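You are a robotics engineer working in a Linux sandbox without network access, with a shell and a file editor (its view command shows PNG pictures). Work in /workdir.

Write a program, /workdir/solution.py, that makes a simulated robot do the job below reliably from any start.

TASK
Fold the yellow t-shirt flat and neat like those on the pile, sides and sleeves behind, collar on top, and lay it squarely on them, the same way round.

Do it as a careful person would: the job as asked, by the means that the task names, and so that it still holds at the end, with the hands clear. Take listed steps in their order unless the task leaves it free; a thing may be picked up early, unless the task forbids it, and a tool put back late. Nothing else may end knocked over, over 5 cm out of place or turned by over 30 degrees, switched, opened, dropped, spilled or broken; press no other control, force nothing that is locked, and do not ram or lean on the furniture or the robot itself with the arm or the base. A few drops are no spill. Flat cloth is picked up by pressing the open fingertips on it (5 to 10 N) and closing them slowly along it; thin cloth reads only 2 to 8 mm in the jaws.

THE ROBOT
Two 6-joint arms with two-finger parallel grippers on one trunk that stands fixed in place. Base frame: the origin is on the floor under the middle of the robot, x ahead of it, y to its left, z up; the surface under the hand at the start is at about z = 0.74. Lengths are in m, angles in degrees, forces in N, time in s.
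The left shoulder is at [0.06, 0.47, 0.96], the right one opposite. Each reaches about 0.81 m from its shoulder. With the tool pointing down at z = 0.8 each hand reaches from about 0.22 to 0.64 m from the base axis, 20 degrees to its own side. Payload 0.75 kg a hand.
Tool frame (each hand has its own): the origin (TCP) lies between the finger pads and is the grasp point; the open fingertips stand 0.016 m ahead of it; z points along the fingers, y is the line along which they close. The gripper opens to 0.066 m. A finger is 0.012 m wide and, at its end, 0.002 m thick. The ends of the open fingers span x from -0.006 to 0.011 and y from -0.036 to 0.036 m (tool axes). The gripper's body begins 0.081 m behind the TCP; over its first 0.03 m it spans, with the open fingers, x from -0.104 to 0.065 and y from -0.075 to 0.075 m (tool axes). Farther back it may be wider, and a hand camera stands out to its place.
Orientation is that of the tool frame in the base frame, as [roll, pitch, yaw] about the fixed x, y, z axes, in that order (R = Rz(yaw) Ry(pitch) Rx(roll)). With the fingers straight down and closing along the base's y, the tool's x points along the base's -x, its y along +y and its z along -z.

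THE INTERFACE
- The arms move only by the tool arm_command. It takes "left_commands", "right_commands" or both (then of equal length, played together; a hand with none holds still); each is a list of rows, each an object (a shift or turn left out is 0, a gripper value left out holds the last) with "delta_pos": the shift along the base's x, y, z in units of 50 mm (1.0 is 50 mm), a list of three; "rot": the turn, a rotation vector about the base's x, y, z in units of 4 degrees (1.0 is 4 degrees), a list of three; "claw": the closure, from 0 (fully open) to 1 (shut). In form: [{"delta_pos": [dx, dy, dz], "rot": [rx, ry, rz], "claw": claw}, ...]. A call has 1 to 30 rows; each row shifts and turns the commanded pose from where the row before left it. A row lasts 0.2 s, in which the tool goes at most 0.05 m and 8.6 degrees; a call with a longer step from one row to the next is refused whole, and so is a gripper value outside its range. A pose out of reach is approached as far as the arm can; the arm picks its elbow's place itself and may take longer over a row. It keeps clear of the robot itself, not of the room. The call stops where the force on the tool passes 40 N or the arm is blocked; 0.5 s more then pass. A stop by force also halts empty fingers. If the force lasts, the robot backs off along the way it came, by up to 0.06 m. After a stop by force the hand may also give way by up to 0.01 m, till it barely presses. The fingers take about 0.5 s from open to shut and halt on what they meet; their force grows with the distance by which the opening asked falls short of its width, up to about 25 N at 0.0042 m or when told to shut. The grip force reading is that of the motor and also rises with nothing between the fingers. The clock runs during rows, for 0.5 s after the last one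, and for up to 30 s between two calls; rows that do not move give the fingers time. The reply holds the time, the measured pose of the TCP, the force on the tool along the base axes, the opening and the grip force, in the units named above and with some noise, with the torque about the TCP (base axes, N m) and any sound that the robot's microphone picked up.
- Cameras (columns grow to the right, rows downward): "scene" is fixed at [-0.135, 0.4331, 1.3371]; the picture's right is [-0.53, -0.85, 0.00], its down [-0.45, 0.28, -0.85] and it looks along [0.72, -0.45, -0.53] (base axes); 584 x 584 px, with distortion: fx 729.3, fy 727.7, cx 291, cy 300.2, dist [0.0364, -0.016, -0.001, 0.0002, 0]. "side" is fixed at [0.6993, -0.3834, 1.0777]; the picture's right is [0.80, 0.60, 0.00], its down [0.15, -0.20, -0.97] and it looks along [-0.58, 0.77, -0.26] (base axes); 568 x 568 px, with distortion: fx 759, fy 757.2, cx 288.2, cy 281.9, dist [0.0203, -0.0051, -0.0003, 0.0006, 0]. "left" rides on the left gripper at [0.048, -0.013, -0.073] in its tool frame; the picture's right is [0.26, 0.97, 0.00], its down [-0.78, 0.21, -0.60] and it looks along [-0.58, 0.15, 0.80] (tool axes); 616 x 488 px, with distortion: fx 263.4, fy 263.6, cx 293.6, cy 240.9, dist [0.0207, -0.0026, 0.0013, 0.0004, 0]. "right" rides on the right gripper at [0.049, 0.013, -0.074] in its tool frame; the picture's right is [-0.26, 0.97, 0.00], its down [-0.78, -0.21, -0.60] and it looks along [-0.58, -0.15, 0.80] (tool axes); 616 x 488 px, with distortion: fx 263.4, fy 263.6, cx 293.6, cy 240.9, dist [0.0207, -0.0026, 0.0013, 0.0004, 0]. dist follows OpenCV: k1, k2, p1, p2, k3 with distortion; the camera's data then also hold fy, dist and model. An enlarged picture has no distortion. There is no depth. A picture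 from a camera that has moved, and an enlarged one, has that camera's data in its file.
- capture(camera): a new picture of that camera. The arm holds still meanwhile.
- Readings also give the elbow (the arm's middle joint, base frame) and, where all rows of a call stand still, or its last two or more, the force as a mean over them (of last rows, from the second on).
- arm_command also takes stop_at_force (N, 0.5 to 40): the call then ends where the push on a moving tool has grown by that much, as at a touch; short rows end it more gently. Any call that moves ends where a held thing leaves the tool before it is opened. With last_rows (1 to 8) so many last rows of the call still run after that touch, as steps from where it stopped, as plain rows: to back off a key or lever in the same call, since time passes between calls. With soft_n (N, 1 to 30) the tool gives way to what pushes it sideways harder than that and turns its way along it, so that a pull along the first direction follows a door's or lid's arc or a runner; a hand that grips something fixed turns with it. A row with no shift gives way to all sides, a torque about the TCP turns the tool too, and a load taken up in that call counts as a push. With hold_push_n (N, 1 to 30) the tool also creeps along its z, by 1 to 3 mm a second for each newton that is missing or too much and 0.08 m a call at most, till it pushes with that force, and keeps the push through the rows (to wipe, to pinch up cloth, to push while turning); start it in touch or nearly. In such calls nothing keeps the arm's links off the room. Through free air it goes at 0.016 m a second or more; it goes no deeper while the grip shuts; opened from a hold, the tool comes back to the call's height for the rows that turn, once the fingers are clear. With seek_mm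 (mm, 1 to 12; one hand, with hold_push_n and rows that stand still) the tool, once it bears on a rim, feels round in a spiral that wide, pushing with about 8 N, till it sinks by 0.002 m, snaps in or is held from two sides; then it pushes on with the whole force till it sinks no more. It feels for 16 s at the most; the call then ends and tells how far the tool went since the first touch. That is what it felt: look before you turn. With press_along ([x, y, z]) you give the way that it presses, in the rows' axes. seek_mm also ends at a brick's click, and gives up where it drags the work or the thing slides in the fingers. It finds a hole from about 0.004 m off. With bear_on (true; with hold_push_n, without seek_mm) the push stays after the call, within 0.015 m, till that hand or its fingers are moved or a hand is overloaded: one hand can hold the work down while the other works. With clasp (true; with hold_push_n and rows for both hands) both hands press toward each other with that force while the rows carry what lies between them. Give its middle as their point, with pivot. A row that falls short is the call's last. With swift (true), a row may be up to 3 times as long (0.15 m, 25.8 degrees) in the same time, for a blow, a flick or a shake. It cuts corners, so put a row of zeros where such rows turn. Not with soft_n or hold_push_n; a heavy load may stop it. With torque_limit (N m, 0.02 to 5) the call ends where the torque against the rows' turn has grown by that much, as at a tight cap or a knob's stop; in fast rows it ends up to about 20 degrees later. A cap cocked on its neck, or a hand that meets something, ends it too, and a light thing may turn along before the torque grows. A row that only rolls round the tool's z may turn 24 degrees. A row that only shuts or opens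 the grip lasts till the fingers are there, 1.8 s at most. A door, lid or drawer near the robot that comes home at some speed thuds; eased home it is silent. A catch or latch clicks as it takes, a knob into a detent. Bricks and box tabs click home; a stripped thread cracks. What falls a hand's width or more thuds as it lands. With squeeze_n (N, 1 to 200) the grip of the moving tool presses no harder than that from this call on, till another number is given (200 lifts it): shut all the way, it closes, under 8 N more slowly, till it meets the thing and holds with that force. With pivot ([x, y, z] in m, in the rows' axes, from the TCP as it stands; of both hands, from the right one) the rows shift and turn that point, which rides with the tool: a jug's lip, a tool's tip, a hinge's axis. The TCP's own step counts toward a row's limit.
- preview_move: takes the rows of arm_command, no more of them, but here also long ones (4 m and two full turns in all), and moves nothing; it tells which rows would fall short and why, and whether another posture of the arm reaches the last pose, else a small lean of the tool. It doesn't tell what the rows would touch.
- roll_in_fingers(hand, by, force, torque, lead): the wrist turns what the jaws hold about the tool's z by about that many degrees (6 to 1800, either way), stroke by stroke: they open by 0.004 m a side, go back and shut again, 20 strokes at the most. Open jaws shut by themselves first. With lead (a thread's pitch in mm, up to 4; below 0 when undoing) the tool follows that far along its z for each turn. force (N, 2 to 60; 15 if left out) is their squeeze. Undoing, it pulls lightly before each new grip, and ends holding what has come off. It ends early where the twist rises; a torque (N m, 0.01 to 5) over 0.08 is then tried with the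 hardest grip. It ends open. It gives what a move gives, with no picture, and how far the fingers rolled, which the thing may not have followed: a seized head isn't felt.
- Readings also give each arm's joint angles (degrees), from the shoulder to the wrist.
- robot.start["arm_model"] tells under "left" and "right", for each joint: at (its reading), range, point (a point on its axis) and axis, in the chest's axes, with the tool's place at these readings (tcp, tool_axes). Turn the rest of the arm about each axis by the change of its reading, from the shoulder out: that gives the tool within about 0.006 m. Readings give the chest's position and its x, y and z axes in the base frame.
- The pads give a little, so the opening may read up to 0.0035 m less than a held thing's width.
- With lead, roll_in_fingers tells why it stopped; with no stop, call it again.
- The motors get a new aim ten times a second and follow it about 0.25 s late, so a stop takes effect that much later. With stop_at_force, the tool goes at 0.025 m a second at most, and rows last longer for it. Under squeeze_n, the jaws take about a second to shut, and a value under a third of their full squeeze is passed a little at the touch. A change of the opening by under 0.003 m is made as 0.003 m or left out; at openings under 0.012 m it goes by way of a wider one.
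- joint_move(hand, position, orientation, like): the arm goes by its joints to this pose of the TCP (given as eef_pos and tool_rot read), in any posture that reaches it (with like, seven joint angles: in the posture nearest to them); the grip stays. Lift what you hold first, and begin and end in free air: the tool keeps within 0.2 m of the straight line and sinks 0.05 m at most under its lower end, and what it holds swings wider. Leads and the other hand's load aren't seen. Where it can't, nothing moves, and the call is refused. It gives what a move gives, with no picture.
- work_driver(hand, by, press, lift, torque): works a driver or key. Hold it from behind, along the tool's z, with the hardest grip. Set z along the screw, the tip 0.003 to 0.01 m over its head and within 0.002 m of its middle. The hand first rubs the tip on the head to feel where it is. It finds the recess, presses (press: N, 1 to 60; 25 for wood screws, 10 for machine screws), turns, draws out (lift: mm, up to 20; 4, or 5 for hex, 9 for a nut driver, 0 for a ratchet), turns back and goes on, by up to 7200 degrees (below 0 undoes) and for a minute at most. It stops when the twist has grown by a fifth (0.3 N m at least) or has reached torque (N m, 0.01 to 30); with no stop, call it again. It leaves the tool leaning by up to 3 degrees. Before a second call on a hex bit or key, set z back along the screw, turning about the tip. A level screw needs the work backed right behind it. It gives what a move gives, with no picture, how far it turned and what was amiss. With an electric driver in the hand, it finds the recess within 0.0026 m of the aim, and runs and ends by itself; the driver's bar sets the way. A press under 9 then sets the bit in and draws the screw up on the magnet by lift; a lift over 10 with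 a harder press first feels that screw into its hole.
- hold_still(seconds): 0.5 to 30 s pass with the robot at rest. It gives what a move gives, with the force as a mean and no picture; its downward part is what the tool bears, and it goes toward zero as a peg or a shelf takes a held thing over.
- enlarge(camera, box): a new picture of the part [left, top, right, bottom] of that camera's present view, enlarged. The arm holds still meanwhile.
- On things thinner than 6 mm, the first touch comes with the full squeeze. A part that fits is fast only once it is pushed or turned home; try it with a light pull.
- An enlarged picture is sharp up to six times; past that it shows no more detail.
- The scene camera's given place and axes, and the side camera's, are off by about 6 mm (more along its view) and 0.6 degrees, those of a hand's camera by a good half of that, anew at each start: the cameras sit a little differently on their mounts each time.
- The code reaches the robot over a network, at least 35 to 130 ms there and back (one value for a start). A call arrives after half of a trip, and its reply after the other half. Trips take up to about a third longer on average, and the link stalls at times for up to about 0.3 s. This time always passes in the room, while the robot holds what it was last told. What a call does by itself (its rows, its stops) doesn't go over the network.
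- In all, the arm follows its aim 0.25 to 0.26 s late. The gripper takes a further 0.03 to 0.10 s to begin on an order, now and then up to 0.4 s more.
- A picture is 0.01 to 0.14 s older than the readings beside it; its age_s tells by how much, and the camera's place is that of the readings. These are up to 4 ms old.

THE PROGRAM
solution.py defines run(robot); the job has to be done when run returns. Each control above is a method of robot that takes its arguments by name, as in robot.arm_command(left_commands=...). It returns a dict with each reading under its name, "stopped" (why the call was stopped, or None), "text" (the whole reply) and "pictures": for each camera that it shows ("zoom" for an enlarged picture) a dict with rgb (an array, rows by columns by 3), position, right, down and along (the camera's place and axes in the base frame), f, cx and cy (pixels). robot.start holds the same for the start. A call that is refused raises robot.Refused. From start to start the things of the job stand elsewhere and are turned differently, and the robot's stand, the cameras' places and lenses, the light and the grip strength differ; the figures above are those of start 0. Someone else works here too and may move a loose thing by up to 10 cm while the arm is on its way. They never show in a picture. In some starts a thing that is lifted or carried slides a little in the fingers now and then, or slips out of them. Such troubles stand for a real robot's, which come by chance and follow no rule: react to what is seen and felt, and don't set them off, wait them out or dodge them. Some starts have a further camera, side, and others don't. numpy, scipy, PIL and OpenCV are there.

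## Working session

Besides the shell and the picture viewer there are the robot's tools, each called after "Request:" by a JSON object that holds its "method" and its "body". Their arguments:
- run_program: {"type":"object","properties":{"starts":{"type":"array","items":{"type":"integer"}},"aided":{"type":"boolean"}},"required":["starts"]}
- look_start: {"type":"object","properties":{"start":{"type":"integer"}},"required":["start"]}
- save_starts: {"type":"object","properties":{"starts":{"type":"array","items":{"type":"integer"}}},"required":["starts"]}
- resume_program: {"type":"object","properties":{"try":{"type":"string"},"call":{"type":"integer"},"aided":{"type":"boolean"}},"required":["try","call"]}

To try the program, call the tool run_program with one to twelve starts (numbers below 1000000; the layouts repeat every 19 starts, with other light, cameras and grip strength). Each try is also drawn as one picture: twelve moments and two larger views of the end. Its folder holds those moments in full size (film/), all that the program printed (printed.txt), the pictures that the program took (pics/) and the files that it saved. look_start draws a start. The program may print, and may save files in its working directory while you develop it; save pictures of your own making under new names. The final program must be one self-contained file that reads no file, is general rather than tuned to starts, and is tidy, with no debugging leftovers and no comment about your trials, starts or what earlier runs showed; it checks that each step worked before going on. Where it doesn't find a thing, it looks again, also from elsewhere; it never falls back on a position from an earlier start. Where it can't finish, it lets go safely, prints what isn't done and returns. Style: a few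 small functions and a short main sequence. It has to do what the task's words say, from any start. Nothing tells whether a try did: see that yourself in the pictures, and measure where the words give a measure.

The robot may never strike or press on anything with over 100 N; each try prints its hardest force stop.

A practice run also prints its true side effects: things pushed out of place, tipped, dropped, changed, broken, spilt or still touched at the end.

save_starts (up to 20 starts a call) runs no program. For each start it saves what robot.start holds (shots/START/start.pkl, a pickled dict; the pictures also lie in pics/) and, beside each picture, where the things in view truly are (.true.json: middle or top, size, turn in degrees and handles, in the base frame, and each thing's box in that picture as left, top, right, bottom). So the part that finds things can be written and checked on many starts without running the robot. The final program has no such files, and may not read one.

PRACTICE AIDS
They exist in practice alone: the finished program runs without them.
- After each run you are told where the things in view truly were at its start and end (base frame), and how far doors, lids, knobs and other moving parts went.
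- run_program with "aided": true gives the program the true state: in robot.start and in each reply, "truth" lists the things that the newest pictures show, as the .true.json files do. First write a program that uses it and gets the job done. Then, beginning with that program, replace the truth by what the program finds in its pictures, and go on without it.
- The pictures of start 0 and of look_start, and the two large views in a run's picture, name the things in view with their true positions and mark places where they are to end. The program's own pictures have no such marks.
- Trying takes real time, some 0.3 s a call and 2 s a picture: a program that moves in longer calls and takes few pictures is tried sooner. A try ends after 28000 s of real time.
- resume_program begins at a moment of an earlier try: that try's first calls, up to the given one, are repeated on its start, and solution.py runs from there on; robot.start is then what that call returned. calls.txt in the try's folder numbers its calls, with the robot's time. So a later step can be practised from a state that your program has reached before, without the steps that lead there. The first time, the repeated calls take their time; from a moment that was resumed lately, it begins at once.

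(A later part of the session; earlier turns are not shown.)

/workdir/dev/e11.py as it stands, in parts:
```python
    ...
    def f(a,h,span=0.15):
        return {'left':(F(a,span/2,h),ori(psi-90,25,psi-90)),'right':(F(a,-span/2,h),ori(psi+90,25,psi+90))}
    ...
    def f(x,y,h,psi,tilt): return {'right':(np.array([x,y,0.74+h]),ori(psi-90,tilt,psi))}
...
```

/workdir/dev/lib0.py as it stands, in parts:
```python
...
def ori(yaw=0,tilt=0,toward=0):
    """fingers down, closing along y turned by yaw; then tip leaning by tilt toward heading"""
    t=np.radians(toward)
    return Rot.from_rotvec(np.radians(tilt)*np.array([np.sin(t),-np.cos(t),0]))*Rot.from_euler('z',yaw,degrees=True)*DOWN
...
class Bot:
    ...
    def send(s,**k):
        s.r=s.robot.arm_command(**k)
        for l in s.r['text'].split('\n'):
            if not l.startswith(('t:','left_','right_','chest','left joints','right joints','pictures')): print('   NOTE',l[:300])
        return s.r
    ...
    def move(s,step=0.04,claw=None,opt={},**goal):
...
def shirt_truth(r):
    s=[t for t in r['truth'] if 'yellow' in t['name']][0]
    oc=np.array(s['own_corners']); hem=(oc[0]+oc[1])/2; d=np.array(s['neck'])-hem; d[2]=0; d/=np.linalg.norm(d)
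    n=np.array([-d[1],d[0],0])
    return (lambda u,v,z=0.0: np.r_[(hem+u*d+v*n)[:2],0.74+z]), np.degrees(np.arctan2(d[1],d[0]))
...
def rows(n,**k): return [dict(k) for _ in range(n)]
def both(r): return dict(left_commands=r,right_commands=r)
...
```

View /workdir/pics/m.png

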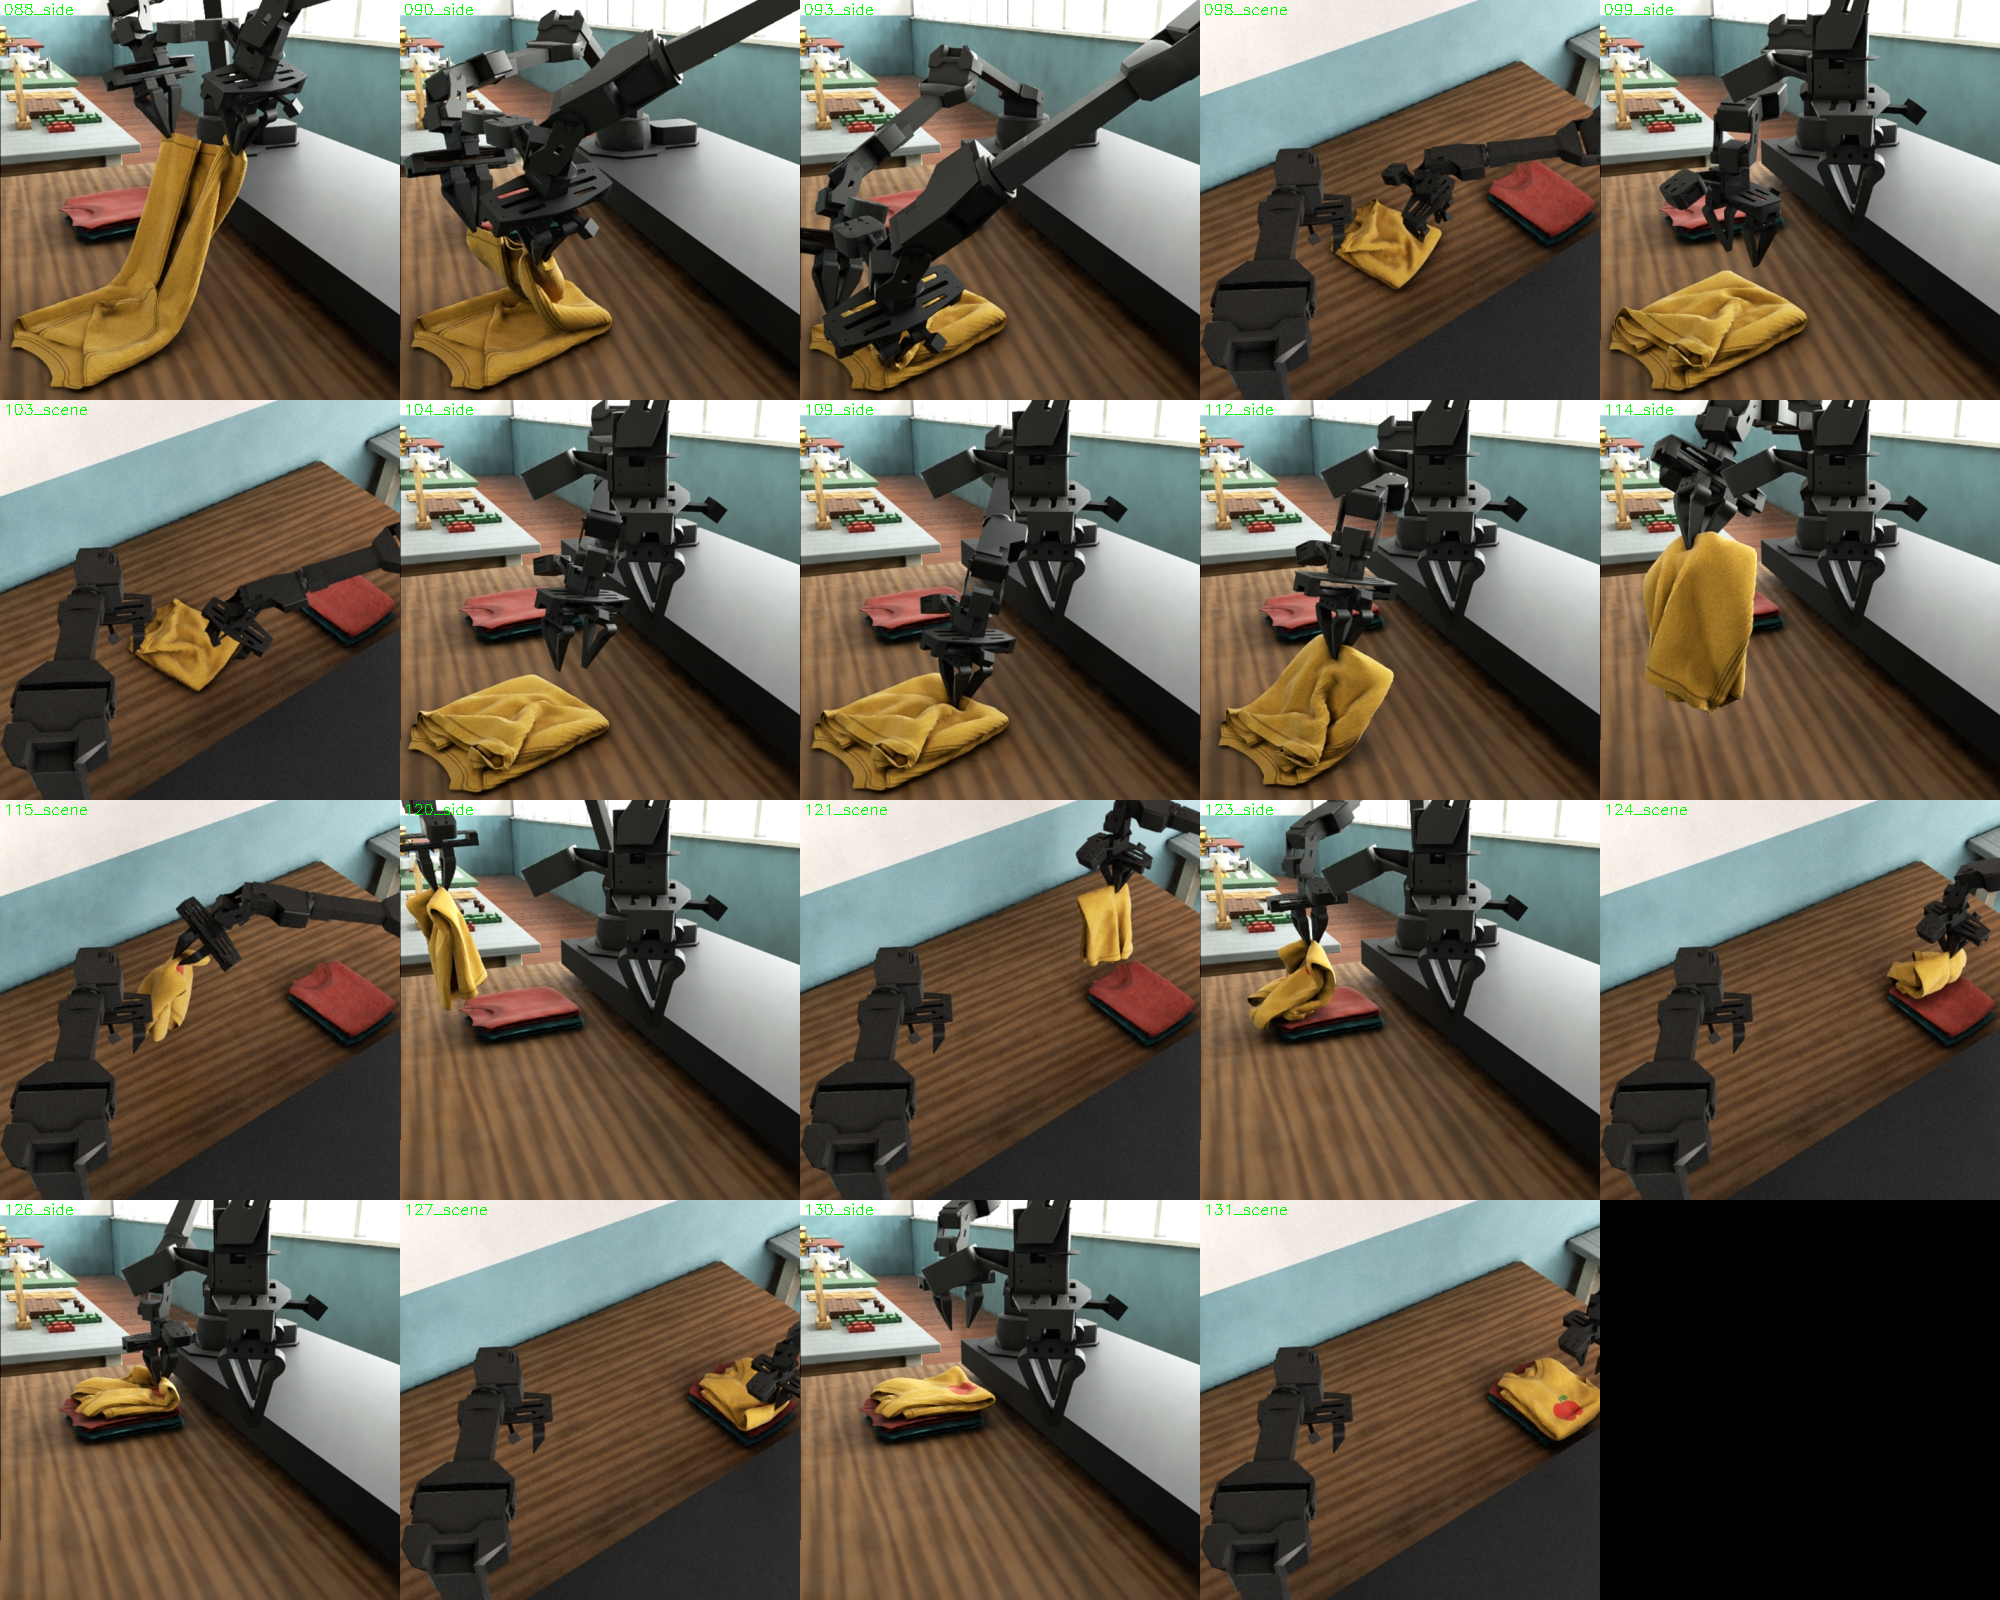

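```bash
cd /workdir/dev; python3 - <<'EOF'
import cv2,numpy as np
R='/workdir/runs/015_start7/pics/'
def c(n,x,y,w=300): return cv2.resize(cv2.imread(R+n+'.png')[y:y+w,x:x+w],(500,500),interpolation=cv2.INTER_CUBIC)
import glob; print([f[-14:] for f in sorted(glob.glob(R+'*.png'))][-26:])
cv2.imwrite('/workdir/pics/m.png',np.vstack([np.hstack([c('088_side',0,150,410),c('099_side',0,270,298),c('114_side',0,150,320),c('120_side',0,100,260)]),np.hstack([c('123_side',30,150,240),c('130_side',60,170,240),c('131_scene',384,190,200),c('132_right',60,0,488)])]))
EOF
```

```text
['/067_right.png', 's/080_left.png', '/081_right.png', 's/088_side.png', 's/090_side.png', 's/093_side.png', '/098_scene.png', 's/099_side.png', '/103_scene.png', 's/104_side.png', 's/109_side.png', 's/112_side.png', 's/114_side.png', '/115_scene.png', 's/116_left.png', 's/120_side.png', '/121_scene.png', 's/123_side.png', '/124_scene.png', 's/126_side.png', '/127_scene.png', 's/130_side.png', '/131_scene.png', '/132_right.png']
```

View /workdir/pics/m.png

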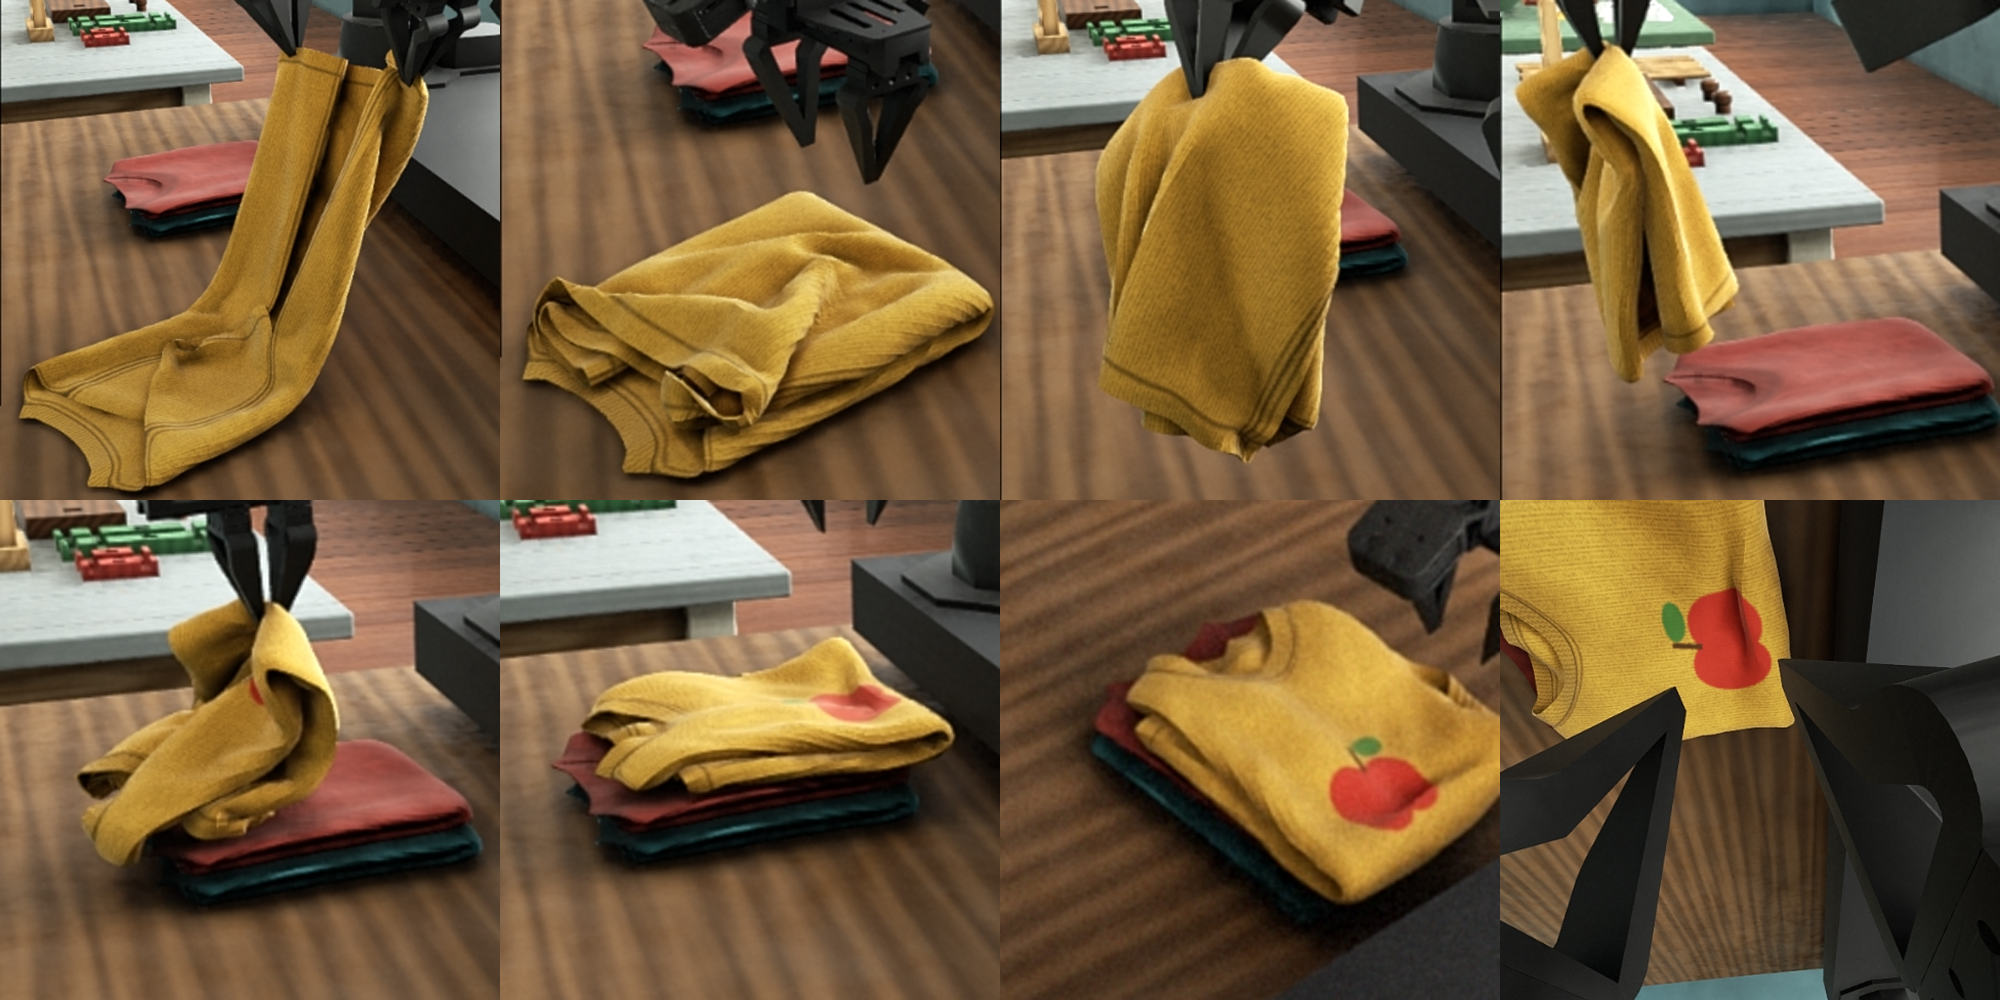

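```bash
cd /workdir/dev; cat > e12.py <<'EOF'
def run(robot):
    t0=time.time()
    b=Bot(robot); P,yaw=shirt_truth(robot.start); out=[]
    def shot(tag,**g):
        b.move(step=0.05,**g); b.send(**both(rows(1)))
        for h in g:
            r=robot.capture(camera=h); p=r['pictures'][h]
            out.append(dict(tag=tag,hand=h,pic={k:v for k,v in p.items() if k!='rgb'},pos=r[h+'_eef_pos'],rot=r[h+'_tool_rot'],q=r[h+'_joint angles'],F=r[h+'_wrist_force'],truth=r.get('truth')))
    shot('A',left=([0.36,0.16,1.12],ori(-10,-15,-20)),right=([0.36,-0.08,1.12],ori(10,-15,20)))
    shot('B',left=([0.40,0.26,1.14],ori(-10,12,-20)),right=([0.40,-0.12,1.14],ori(10,15,20)))
    shot('C',left=([0.42,0.30,1.08],ori(-80,10,-80)),right=([0.42,-0.16,1.08],ori(80,10,80)))
    shot('D',left=([0.52,0.22,0.98],ori(30,0,0)),right=([0.30,-0.02,0.98],ori(30,0,0)))
    shot('E',left=([0.30,0.10,0.98],ori(-40,0,0)),right=([0.50,-0.12,0.98],ori(-40,0,0)))
    shot('F',left=(P(0.405,0.095,0.09),ori(yaw)),right=(P(0.02,-0.12,0.12),ori(yaw)))
    shot('G',left=(P(0.02,0.12,0.12),ori(yaw)),right=(P(0.33,-0.2,0.09),ori(yaw)))
    shot('H',left=([0.36,0.2,1.05],ori(-10,-15,-20)),right=([0.36,-0.42,1.12],ori(0,-12,0)))
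    shot('I',right=([0.42,-0.42,1.12],ori(0,8,0)))
    pickle.dump(out,open('data.pkl','wb'))
    print('wall',time.time()-t0, time.time())
EOF
cat lib0.py e12.py > ../solution.py
```

```text
(no output)
```

Request:
{"method": "run_program", "body": {"starts": [0,2,4,5,8,11,14,18], "aided": true}}

```text
start 0: the program crashed; ended at 3 s after 3 calls; force stops 0; side effects: none; picture: runs/016_start0/film.png
truly, at the start (base frame, m): yellow t-shirt middle [0.449, 0.121, 0.742], its own corners (two of the hem, then the upper outer ends) [[0.229, 0.302, 0.742], [0.207, -0.03, 0.742], [0.547, -0.139, 0.743], [0.58, 0.365, 0.743]], the middle of its top edge [0.652, 0.107, 0.742], 100% lying open
truly, at the end (base frame, m): yellow t-shirt middle [0.449, 0.121, 0.742], its own corners (two of the hem, then the upper outer ends) [[0.229, 0.302, 0.742], [0.207, -0.03, 0.742], [0.547, -0.139, 0.743], [0.58, 0.365, 0.743]], the middle of its top edge [0.652, 0.107, 0.742], 100% lying open
Traceback (most recent call last):
  File "solution.py", line 131, in run
    shot('A',left=([0.36,0.16,1.12],ori(-10,-15,-20)),right=([0.36,-0.08,1.12],ori(10,-15,20)))
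    ~~~~^^^^^^^^^^^^^^^^^^^^^^^^^^^^^^^^^^^^^^^^^^^^^^^^^^^^^^^^^^^^^^^^^^^^^^^^^^^^^^^^^^^^^^^
  File "solution.py", line 130, in shot
    out.append(dict(tag=tag,hand=h,pic={k:v for k,v in p.items() if k!='rgb'},pos=r[h+'_eef_pos'],rot=r[h+'_tool_rot'],q=r[h+'_joint angles'],F=r[h+'_wrist_force'],truth=r.get('truth')))
                                                                                  ~^^^^^^^^^^^^^^
KeyError: 'left_eef_pos'

start 2: the program crashed; ended at 3 s after 3 calls; force stops 0; side effects: none; picture: runs/016_start2/film.png
truly, at the start (base frame, m): yellow t-shirt middle [0.457, -0.081, 0.742], its own corners (two of the hem, then the upper outer ends) [[0.254, 0.119, 0.742], [0.203, -0.21, 0.742], [0.532, -0.348, 0.743], [0.609, 0.151, 0.743]], the middle of its top edge [0.658, -0.112, 0.742], 100% lying open; folded red t-shirt middle [0.335, -0.563, 0.771], turned -84.0 degrees; folded teal t-shirt middle [0.335, -0.556, 0.75], turned -86.0 degrees
truly, at the end (base frame, m): yellow t-shirt middle [0.457, -0.081, 0.742], its own corners (two of the hem, then the upper outer ends) [[0.254, 0.119, 0.742], [0.203, -0.21, 0.742], [0.532, -0.348, 0.743], [0.609, 0.151, 0.743]], the middle of its top edge [0.658, -0.112, 0.742], 100% lying open
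Traceback (most recent call last):
  File "solution.py", line 131, in run
    shot('A',left=([0.36,0.16,1.12],ori(-10,-15,-20)),right=([0.36,-0.08,1.12],ori(10,-15,20)))
    ~~~~^^^^^^^^^^^^^^^^^^^^^^^^^^^^^^^^^^^^^^^^^^^^^^^^^^^^^^^^^^^^^^^^^^^^^^^^^^^^^^^^^^^^^^^
  File "solution.py", line 130, in shot
    out.append(dict(tag=tag,hand=h,pic={k:v for k,v in p.items() if k!='rgb'},pos=r[h+'_eef_pos'],rot=r[h+'_tool_rot'],q=r[h+'_joint angles'],F=r[h+'_wrist_force'],truth=r.get('truth')))
                                                                                  ~^^^^^^^^^^^^^^
KeyError: 'left_eef_pos'

start 4: the program crashed; ended at 2 s after 3 calls; force stops 0; side effects: none; picture: runs/016_start4/film.png
truly, at the start (base frame, m): yellow t-shirt middle [0.452, 0.077, 0.742], its own corners (two of the hem, then the upper outer ends) [[0.234, 0.26, 0.742], [0.209, -0.072, 0.742], [0.548, -0.184, 0.743], [0.585, 0.32, 0.743]], the middle of its top edge [0.654, 0.061, 0.742], 100% lying open
truly, at the end (base frame, m): yellow t-shirt middle [0.452, 0.077, 0.742], its own corners (two of the hem, then the upper outer ends) [[0.234, 0.26, 0.742], [0.209, -0.072, 0.742], [0.548, -0.184, 0.743], [0.585, 0.32, 0.743]], the middle of its top edge [0.654, 0.061, 0.742], 100% lying open
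Traceback (most recent call last):
  File "solution.py", line 131, in run
    shot('A',left=([0.36,0.16,1.12],ori(-10,-15,-20)),right=([0.36,-0.08,1.12],ori(10,-15,20)))
    ~~~~^^^^^^^^^^^^^^^^^^^^^^^^^^^^^^^^^^^^^^^^^^^^^^^^^^^^^^^^^^^^^^^^^^^^^^^^^^^^^^^^^^^^^^^
  File "solution.py", line 130, in shot
    out.append(dict(tag=tag,hand=h,pic={k:v for k,v in p.items() if k!='rgb'},pos=r[h+'_eef_pos'],rot=r[h+'_tool_rot'],q=r[h+'_joint angles'],F=r[h+'_wrist_force'],truth=r.get('truth')))
                                                                                  ~^^^^^^^^^^^^^^
KeyError: 'left_eef_pos'

start 5: the program crashed; ended at 2 s after 3 calls; force stops 0; side effects: none; picture: runs/016_start5/film.png
truly, at the start (base frame, m): yellow t-shirt middle [0.461, -0.064, 0.742], its own corners (two of the hem, then the upper outer ends) [[0.253, 0.131, 0.742], [0.21, -0.199, 0.742], [0.542, -0.329, 0.743], [0.607, 0.171, 0.743]], the middle of its top edge [0.662, -0.09, 0.742], 100% lying open
truly, at the end (base frame, m): yellow t-shirt middle [0.461, -0.064, 0.742], its own corners (two of the hem, then the upper outer ends) [[0.253, 0.131, 0.742], [0.21, -0.199, 0.742], [0.542, -0.329, 0.743], [0.607, 0.171, 0.743]], the middle of its top edge [0.662, -0.09, 0.742], 100% lying open
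Traceback (most recent call last):
  File "solution.py", line 131, in run
    shot('A',left=([0.36,0.16,1.12],ori(-10,-15,-20)),right=([0.36,-0.08,1.12],ori(10,-15,20)))
    ~~~~^^^^^^^^^^^^^^^^^^^^^^^^^^^^^^^^^^^^^^^^^^^^^^^^^^^^^^^^^^^^^^^^^^^^^^^^^^^^^^^^^^^^^^^
  File "solution.py", line 130, in shot
    out.append(dict(tag=tag,hand=h,pic={k:v for k,v in p.items() if k!='rgb'},pos=r[h+'_eef_pos'],rot=r[h+'_tool_rot'],q=r[h+'_joint angles'],F=r[h+'_wrist_force'],truth=r.get('truth')))
                                                                                  ~^^^^^^^^^^^^^^
KeyError: 'left_eef_pos'

start 8: the program crashed; ended at 2 s after 3 calls; force stops 0; side effects: none; picture: runs/016_start8/film.png
truly, at the start (base frame, m): yellow t-shirt middle [0.465, 0.096, 0.742], its own corners (two of the hem, then the upper outer ends) [[0.242, 0.273, 0.742], [0.226, -0.059, 0.742], [0.567, -0.162, 0.743], [0.592, 0.342, 0.743]], the middle of its top edge [0.668, 0.086, 0.742], 100% lying open; folded red t-shirt middle [0.384, -0.378, 0.771], turned -58.0 degrees; folded teal t-shirt middle [0.379, -0.379, 0.75], turned -61.0 degrees
truly, at the end (base frame, m): yellow t-shirt middle [0.465, 0.096, 0.742], its own corners (two of the hem, then the upper outer ends) [[0.242, 0.273, 0.742], [0.226, -0.059, 0.742], [0.567, -0.162, 0.743], [0.592, 0.342, 0.743]], the middle of its top edge [0.668, 0.086, 0.742], 100% lying open
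Traceback (most recent call last):
  File "solution.py", line 131, in run
    shot('A',left=([0.36,0.16,1.12],ori(-10,-15,-20)),right=([0.36,-0.08,1.12],ori(10,-15,20)))
    ~~~~^^^^^^^^^^^^^^^^^^^^^^^^^^^^^^^^^^^^^^^^^^^^^^^^^^^^^^^^^^^^^^^^^^^^^^^^^^^^^^^^^^^^^^^
  File "solution.py", line 130, in shot
    out.append(dict(tag=tag,hand=h,pic={k:v for k,v in p.items() if k!='rgb'},pos=r[h+'_eef_pos'],rot=r[h+'_tool_rot'],q=r[h+'_joint angles'],F=r[h+'_wrist_force'],truth=r.get('truth')))
                                                                                  ~^^^^^^^^^^^^^^
KeyError: 'left_eef_pos'

start 11: the program crashed; ended at 2 s after 3 calls; force stops 0; side effects: none; picture: runs/016_start11/film.png
truly, at the start (base frame, m): yellow t-shirt middle [0.497, 0.162, 0.742], its own corners (two of the hem, then the upper outer ends) [[0.273, 0.337, 0.742], [0.259, 0.005, 0.742], [0.602, -0.095, 0.743], [0.622, 0.409, 0.743]], the middle of its top edge [0.7, 0.153, 0.742], 100% lying open; folded red t-shirt middle [0.43, -0.306, 0.771], turned -72.0 degrees; folded teal t-shirt middle [0.428, -0.3, 0.75], turned -75.0 degrees
truly, at the end (base frame, m): yellow t-shirt middle [0.497, 0.162, 0.742], its own corners (two of the hem, then the upper outer ends) [[0.273, 0.337, 0.742], [0.259, 0.005, 0.742], [0.602, -0.095, 0.743], [0.622, 0.409, 0.743]], the middle of its top edge [0.7, 0.153, 0.742], 100% lying open; folded red t-shirt middle [0.43, -0.306, 0.771], turned -72.0 degrees; folded teal t-shirt middle [0.428, -0.3, 0.75], turned -75.0 degrees
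Traceback (most recent call last):
  File "solution.py", line 131, in run
    shot('A',left=([0.36,0.16,1.12],ori(-10,-15,-20)),right=([0.36,-0.08,1.12],ori(10,-15,20)))
    ~~~~^^^^^^^^^^^^^^^^^^^^^^^^^^^^^^^^^^^^^^^^^^^^^^^^^^^^^^^^^^^^^^^^^^^^^^^^^^^^^^^^^^^^^^^
  File "solution.py", line 130, in shot
    out.append(dict(tag=tag,hand=h,pic={k:v for k,v in p.items() if k!='rgb'},pos=r[h+'_eef_pos'],rot=r[h+'_tool_rot'],q=r[h+'_joint angles'],F=r[h+'_wrist_force'],truth=r.get('truth')))
                                                                                  ~^^^^^^^^^^^^^^
KeyError: 'left_eef_pos'

start 14: the program crashed; ended at 2 s after 3 calls; force stops 0; side effects: none; picture: runs/016_start14/film.png
truly, at the start (base frame, m): yellow t-shirt middle [0.443, 0.045, 0.742], its own corners (two of the hem, then the upper outer ends) [[0.223, 0.226, 0.742], [0.202, -0.106, 0.742], [0.542, -0.214, 0.743], [0.574, 0.29, 0.743]], the middle of its top edge [0.646, 0.033, 0.742], 100% lying open; folded red t-shirt middle [0.423, -0.443, 0.771], turned -114.0 degrees; folded teal t-shirt middle [0.421, -0.434, 0.75], turned -117.0 degrees
truly, at the end (base frame, m): yellow t-shirt middle [0.443, 0.045, 0.742], its own corners (two of the hem, then the upper outer ends) [[0.223, 0.226, 0.742], [0.202, -0.106, 0.742], [0.542, -0.214, 0.743], [0.574, 0.29, 0.743]], the middle of its top edge [0.646, 0.033, 0.742], 100% lying open
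Traceback (most recent call last):
  File "solution.py", line 131, in run
    shot('A',left=([0.36,0.16,1.12],ori(-10,-15,-20)),right=([0.36,-0.08,1.12],ori(10,-15,20)))
    ~~~~^^^^^^^^^^^^^^^^^^^^^^^^^^^^^^^^^^^^^^^^^^^^^^^^^^^^^^^^^^^^^^^^^^^^^^^^^^^^^^^^^^^^^^^
  File "solution.py", line 130, in shot
    out.append(dict(tag=tag,hand=h,pic={k:v for k,v in p.items() if k!='rgb'},pos=r[h+'_eef_pos'],rot=r[h+'_tool_rot'],q=r[h+'_joint angles'],F=r[h+'_wrist_force'],truth=r.get('truth')))
                                                                                  ~^^^^^^^^^^^^^^
KeyError: 'left_eef_pos'

start 18: the program crashed; ended at 2 s after 3 calls; force stops 0; side effects: none; picture: runs/016_start18/film.png
truly, at the start (base frame, m): yellow t-shirt middle [0.468, 0.099, 0.742], its own corners (two of the hem, then the upper outer ends) [[0.227, 0.251, 0.742], [0.248, -0.081, 0.742], [0.598, -0.145, 0.743], [0.566, 0.358, 0.743]], the middle of its top edge [0.671, 0.112, 0.742], 100% lying open
truly, at the end (base frame, m): yellow t-shirt middle [0.468, 0.099, 0.742], its own corners (two of the hem, then the upper outer ends) [[0.227, 0.251, 0.742], [0.248, -0.081, 0.742], [0.598, -0.145, 0.743], [0.566, 0.358, 0.743]], the middle of its top edge [0.671, 0.112, 0.742], 100% lying open
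Traceback (most recent call last):
  File "solution.py", line 131, in run
    shot('A',left=([0.36,0.16,1.12],ori(-10,-15,-20)),right=([0.36,-0.08,1.12],ori(10,-15,20)))
    ~~~~^^^^^^^^^^^^^^^^^^^^^^^^^^^^^^^^^^^^^^^^^^^^^^^^^^^^^^^^^^^^^^^^^^^^^^^^^^^^^^^^^^^^^^^
  File "solution.py", line 130, in shot
    out.append(dict(tag=tag,hand=h,pic={k:v for k,v in p.items() if k!='rgb'},pos=r[h+'_eef_pos'],rot=r[h+'_tool_rot'],q=r[h+'_joint angles'],F=r[h+'_wrist_force'],truth=r.get('truth')))
                                                                                  ~^^^^^^^^^^^^^^
KeyError: 'left_eef_pos'
```

```bash
ls /workdir/runs/016_start0 /workdir/runs/016_start0/pics
```

```text
/workdir/runs/016_start0:
calls.txt
film
film.png
pics
printed.txt
solution.py

/workdir/runs/016_start0/pics:
000_left.json
000_left.png
000_right.json
000_right.png
000_scene.json
000_scene.png
000_side.json
000_side.png
003_left.json
003_left.png
```

```bash
cd /workdir; ls; ls dev runs; cat dev/lib0.py
```

```text
dev
pics
runs
shots
solution.py
start0
dev:
crop.py
e1.py
e10.py
e11.py
e12.py
e2.py
e3.py
e3b.py
e4.py
e5.py
e6.py
e7.py
e8.py
e9.py
ik.py
lib0.py
mont.py
orth.py
vis.py

runs:
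002_start1
003_start9
004_start7
005_start14
005_start7
005_start9
006_start7
007_start7
008_start7
009_start7
010_start7
011_start7
012_start7
013_start7
014_start7
015_start7
016_start0
016_start11
016_start14
016_start18
016_start2
016_start4
016_start5
016_start8
import numpy as np, cv2, time, pickle
from scipy.spatial.transform import Rotation as Rot, Slerp
np.set_printoptions(precision=4, suppress=True, linewidth=160)
HANDS=('left','right')
SH={'left':np.array([0.06,0.47,0.96]),'right':np.array([0.06,-0.47,0.96])}
DOWN=Rot.from_matrix([[-1,0,0],[0,1,0],[0,0,-1]])
def ori(yaw=0,tilt=0,toward=0):
    """fingers down, closing along y turned by yaw; then tip leaning by tilt toward heading"""
    t=np.radians(toward)
    return Rot.from_rotvec(np.radians(tilt)*np.array([np.sin(t),-np.cos(t),0]))*Rot.from_euler('z',yaw,degrees=True)*DOWN
def lean(h,p,R,most=0.58):
    """lean the tool away from the shoulder until the wrist is within reach"""
    d=np.asarray(p)-SH[h]; d=d/np.linalg.norm(d)
    for _ in range(70):
        z=R.apply([0,0,1])
        if np.linalg.norm(p-0.2*z-SH[h])<=most: break
        ax=np.cross(z,d); R=Rot.from_rotvec(ax/np.linalg.norm(ax)*np.radians(0.7))*R
    return R
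class Bot:
    def __init__(s,robot):
        s.robot=robot; s.r=robot.start; s.log=[]
        s.cmd={h:(s.pos(h),s.rot(h)) for h in HANDS}
    def pos(s,h): return np.array(s.r[h+'_eef_pos'])
    def rot(s,h): return Rot.from_euler('xyz',s.r[h+'_tool_rot'],degrees=True)
    def force(s,h): return np.array(s.r[h+'_wrist_force'])
    def show(s,tag,hs=HANDS):
        for h in hs:
            print('%s t=%.1f %s'%(tag,s.r['t'],h[0]),'pos',s.pos(h),'err',(s.pos(h)-s.cmd[h][0]).round(4),'rerr',np.degrees((s.rot(h)*s.cmd[h][1].inv()).as_rotvec()).round(1),'F',s.force(h),'w',s.r[h+'_grip_width'],s.r[h+'_finger_force'],s.r['stopped'] or '')
    def send(s,**k):
        s.r=s.robot.arm_command(**k)
        for l in s.r['text'].split('\n'):
            if not l.startswith(('t:','left_','right_','chest','left joints','right joints','pictures')): print('   NOTE',l[:300])
        return s.r
    def path(s,paths,claw=None,**k):
        n=len(next(iter(paths.values())))
        rows={h:[] for h in paths}
        for h,P in paths.items():
            p,R=s.cmd[h]
            for q,Q in P:
                Q=lean(h,q,Q)
                row={'delta_pos':((q-p)/0.05).tolist(),'rot':(np.degrees((Q*R.inv()).as_rotvec())/4).tolist()}
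                if claw is not None: row['claw']=claw
                rows[h].append(row); p,R=np.array(q),Q
            s.cmd[h]=(p,R)
        for i in range(0,n,30):
            s.send(**{h+'_commands':rows[h][i:i+30] for h in rows},**k)
            if s.r['stopped']: print('STOP',s.r['stopped']); break
    def move(s,step=0.04,claw=None,opt={},**goal):
        n=1;G={}
        for h,g in goal.items():
            q,Q=g if isinstance(g,tuple) else (g,s.cmd[h][1])
            Q=lean(h,np.array(q,float),Q); G[h]=(np.array(q,float),Q)
            n=max(n,int(np.ceil(np.linalg.norm(G[h][0]-s.cmd[h][0])/step)),int(np.ceil(np.degrees((Q*s.cmd[h][1].inv()).magnitude())/7)))
        P={}
        for h,(q,Q) in G.items():
            p,R=s.cmd[h]; w=(Q*R.inv()).as_rotvec()
            P[h]=[(p+(q-p)*i/n,Rot.from_rotvec(w*i/n)*R) for i in range(1,n+1)]
        s.path(P,claw,**opt)
    def snap(s,*cams):
        return [s.robot.capture(camera=c)['pictures'][c] for c in cams]
def shirt_truth(r):
    s=[t for t in r['truth'] if 'yellow' in t['name']][0]
    oc=np.array(s['own_corners']); hem=(oc[0]+oc[1])/2; d=np.array(s['neck'])-hem; d[2]=0; d/=np.linalg.norm(d)
    n=np.array([-d[1],d[0],0])
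    return (lambda u,v,z=0.0: np.r_[(hem+u*d+v*n)[:2],0.74+z]), np.degrees(np.arctan2(d[1],d[0]))
def tr(r):
    for t in r.get('truth',[]):
        if 'yellow' in t['name']: print('  TRUTH',t['own_corners'],t['neck'],t['top_z'],t['lies_open'])
def frame(o,yaw):
    c,s=np.cos(np.radians(yaw)),np.sin(np.radians(yaw))
    return lambda u,v,z=0.0: np.array([o[0]+u*c-v*s,o[1]+u*s+v*c,0.74+z])
def rows(n,**k): return [dict(k) for _ in range(n)]
def both(r): return dict(left_commands=r,right_commands=r)
def resync(b):
    for h in HANDS: b.cmd[h]=(np.r_[b.cmd[h][0][:2],b.pos(h)[2]],b.cmd[h][1])
def claw(w): return float(np.clip(1-w/0.066,0,1))
def reach(b,goal,tol=0.003,n=2,**k):
    b.move(**goal,**k)
    for _ in range(n):
        e={h:(goal[h][0] if isinstance(goal[h],tuple) else goal[h])-b.pos(h) for h in goal}
        if max(np.linalg.norm(v[:2]) for v in e.values())<tol: break
        b.send(**{h+'_commands':[{'delta_pos':(np.r_[e[h][:2],0]/0.05).tolist()}] for h in goal})
def pinch(b,goal,w=0.045,push=6):
    b.move(claw=claw(w),**{h:(p+[0,0,0.06],R) for h,(p,R) in goal.items()})
    reach(b,{h:(p+[0,0,0.022],R) for h,(p,R) in goal.items()}); b.show('over',goal)
    b.send(**{h+'_commands':rows(7) for h in goal},hold_push_n=push); b.show('push',goal)
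    b.send(**{h+'_commands':[{'claw':c} for c in np.linspace(claw(w),1,5)[1:]] for h in goal},hold_push_n=push); b.show('pinch',goal)
    for h in goal: b.cmd[h]=(np.r_[b.cmd[h][0][:2],b.pos(h)[2]],b.cmd[h][1])
def via(b,f,keys,step=0.03,**k):
    """f(*params)->{hand:(p,R)}; keys: list of param tuples, first is the present one"""
    P={}
    for k0,k1 in zip(keys,keys[1:]):
        k0,k1=np.array(k0,float),np.array(k1,float); A,B=f(*k0),f(*k1)
        n=max(1,*[int(np.ceil(max(np.linalg.norm(A[h][0]-B[h][0])/step,np.degrees((A[h][1]*B[h][1].inv()).magnitude())/5))) for h in A])
        for i in range(1,n+1):
            for h,g in f(*(k0+(k1-k0)*i/n)).items(): P.setdefault(h,[]).append(g)
    b.path(P,**k)
def look(b,*cams):
    b.move(claw=0,left=([0.36,0.16,1.12],ori(-10,-15,-20)),right=([0.36,-0.08,1.12],ori(10,-15,20)))
    b.snap(*cams); tr(b.r)
def level(b,hs=HANDS):
    b.send(**{h+'_commands':[{'delta_pos':[0,0,float((b.cmd[h][0]-b.pos(h))[2]/0.05)]}] for h in hs})
def own(r):
    s=[t for t in r['truth'] if 'yellow' in t['name']][0]
    return np.array(s['own_corners']),np.array(s['neck'])
def pinch1(b,goal,w=0.045,push=6,pics=()):
    b.move(claw=claw(w),**{h:(p+[0,0,0.06],R) for h,(p,R) in goal.items()})
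    reach(b,{h:(p+[0,0,0.024],R) for h,(p,R) in goal.items()}); b.show('over',goal)
    b.send(**{h+'_commands':rows(7) for h in goal},hold_push_n=push); b.show('push',goal)
    b.snap(*pics)
    b.send(**{h+'_commands':[{'claw':1}] for h in goal},hold_push_n=push); b.show('pinch',goal)
    for h in goal: b.cmd[h]=(np.r_[b.cmd[h][0][:2],b.pos(h)[2]-0.006],b.cmd[h][1])
DN=[0,0,-1]
def touch(b,hs,push,n=4):
    z={h:b.pos(h)[2] for h in hs}
    for i in range(4):
        b.send(**{h+'_commands':rows(n) for h in hs},hold_push_n=push,press_along=DN); b.show('touch',hs)
        if all(z[h]-b.pos(h)[2]<0.0015 and b.force(h)[2]>push for h in hs): break
        z={h:b.pos(h)[2] for h in hs}; n=2
    for h in hs: b.cmd[h]=(np.r_[b.cmd[h][0][:2],b.pos(h)[2]],b.cmd[h][1])
def rect(r):
    s=[t for t in r['truth'] if 'yellow' in t['name']][0]; print('  RECT',s['corners'],s['top_z'],s['centre']); return np.array(s['corners'])
```

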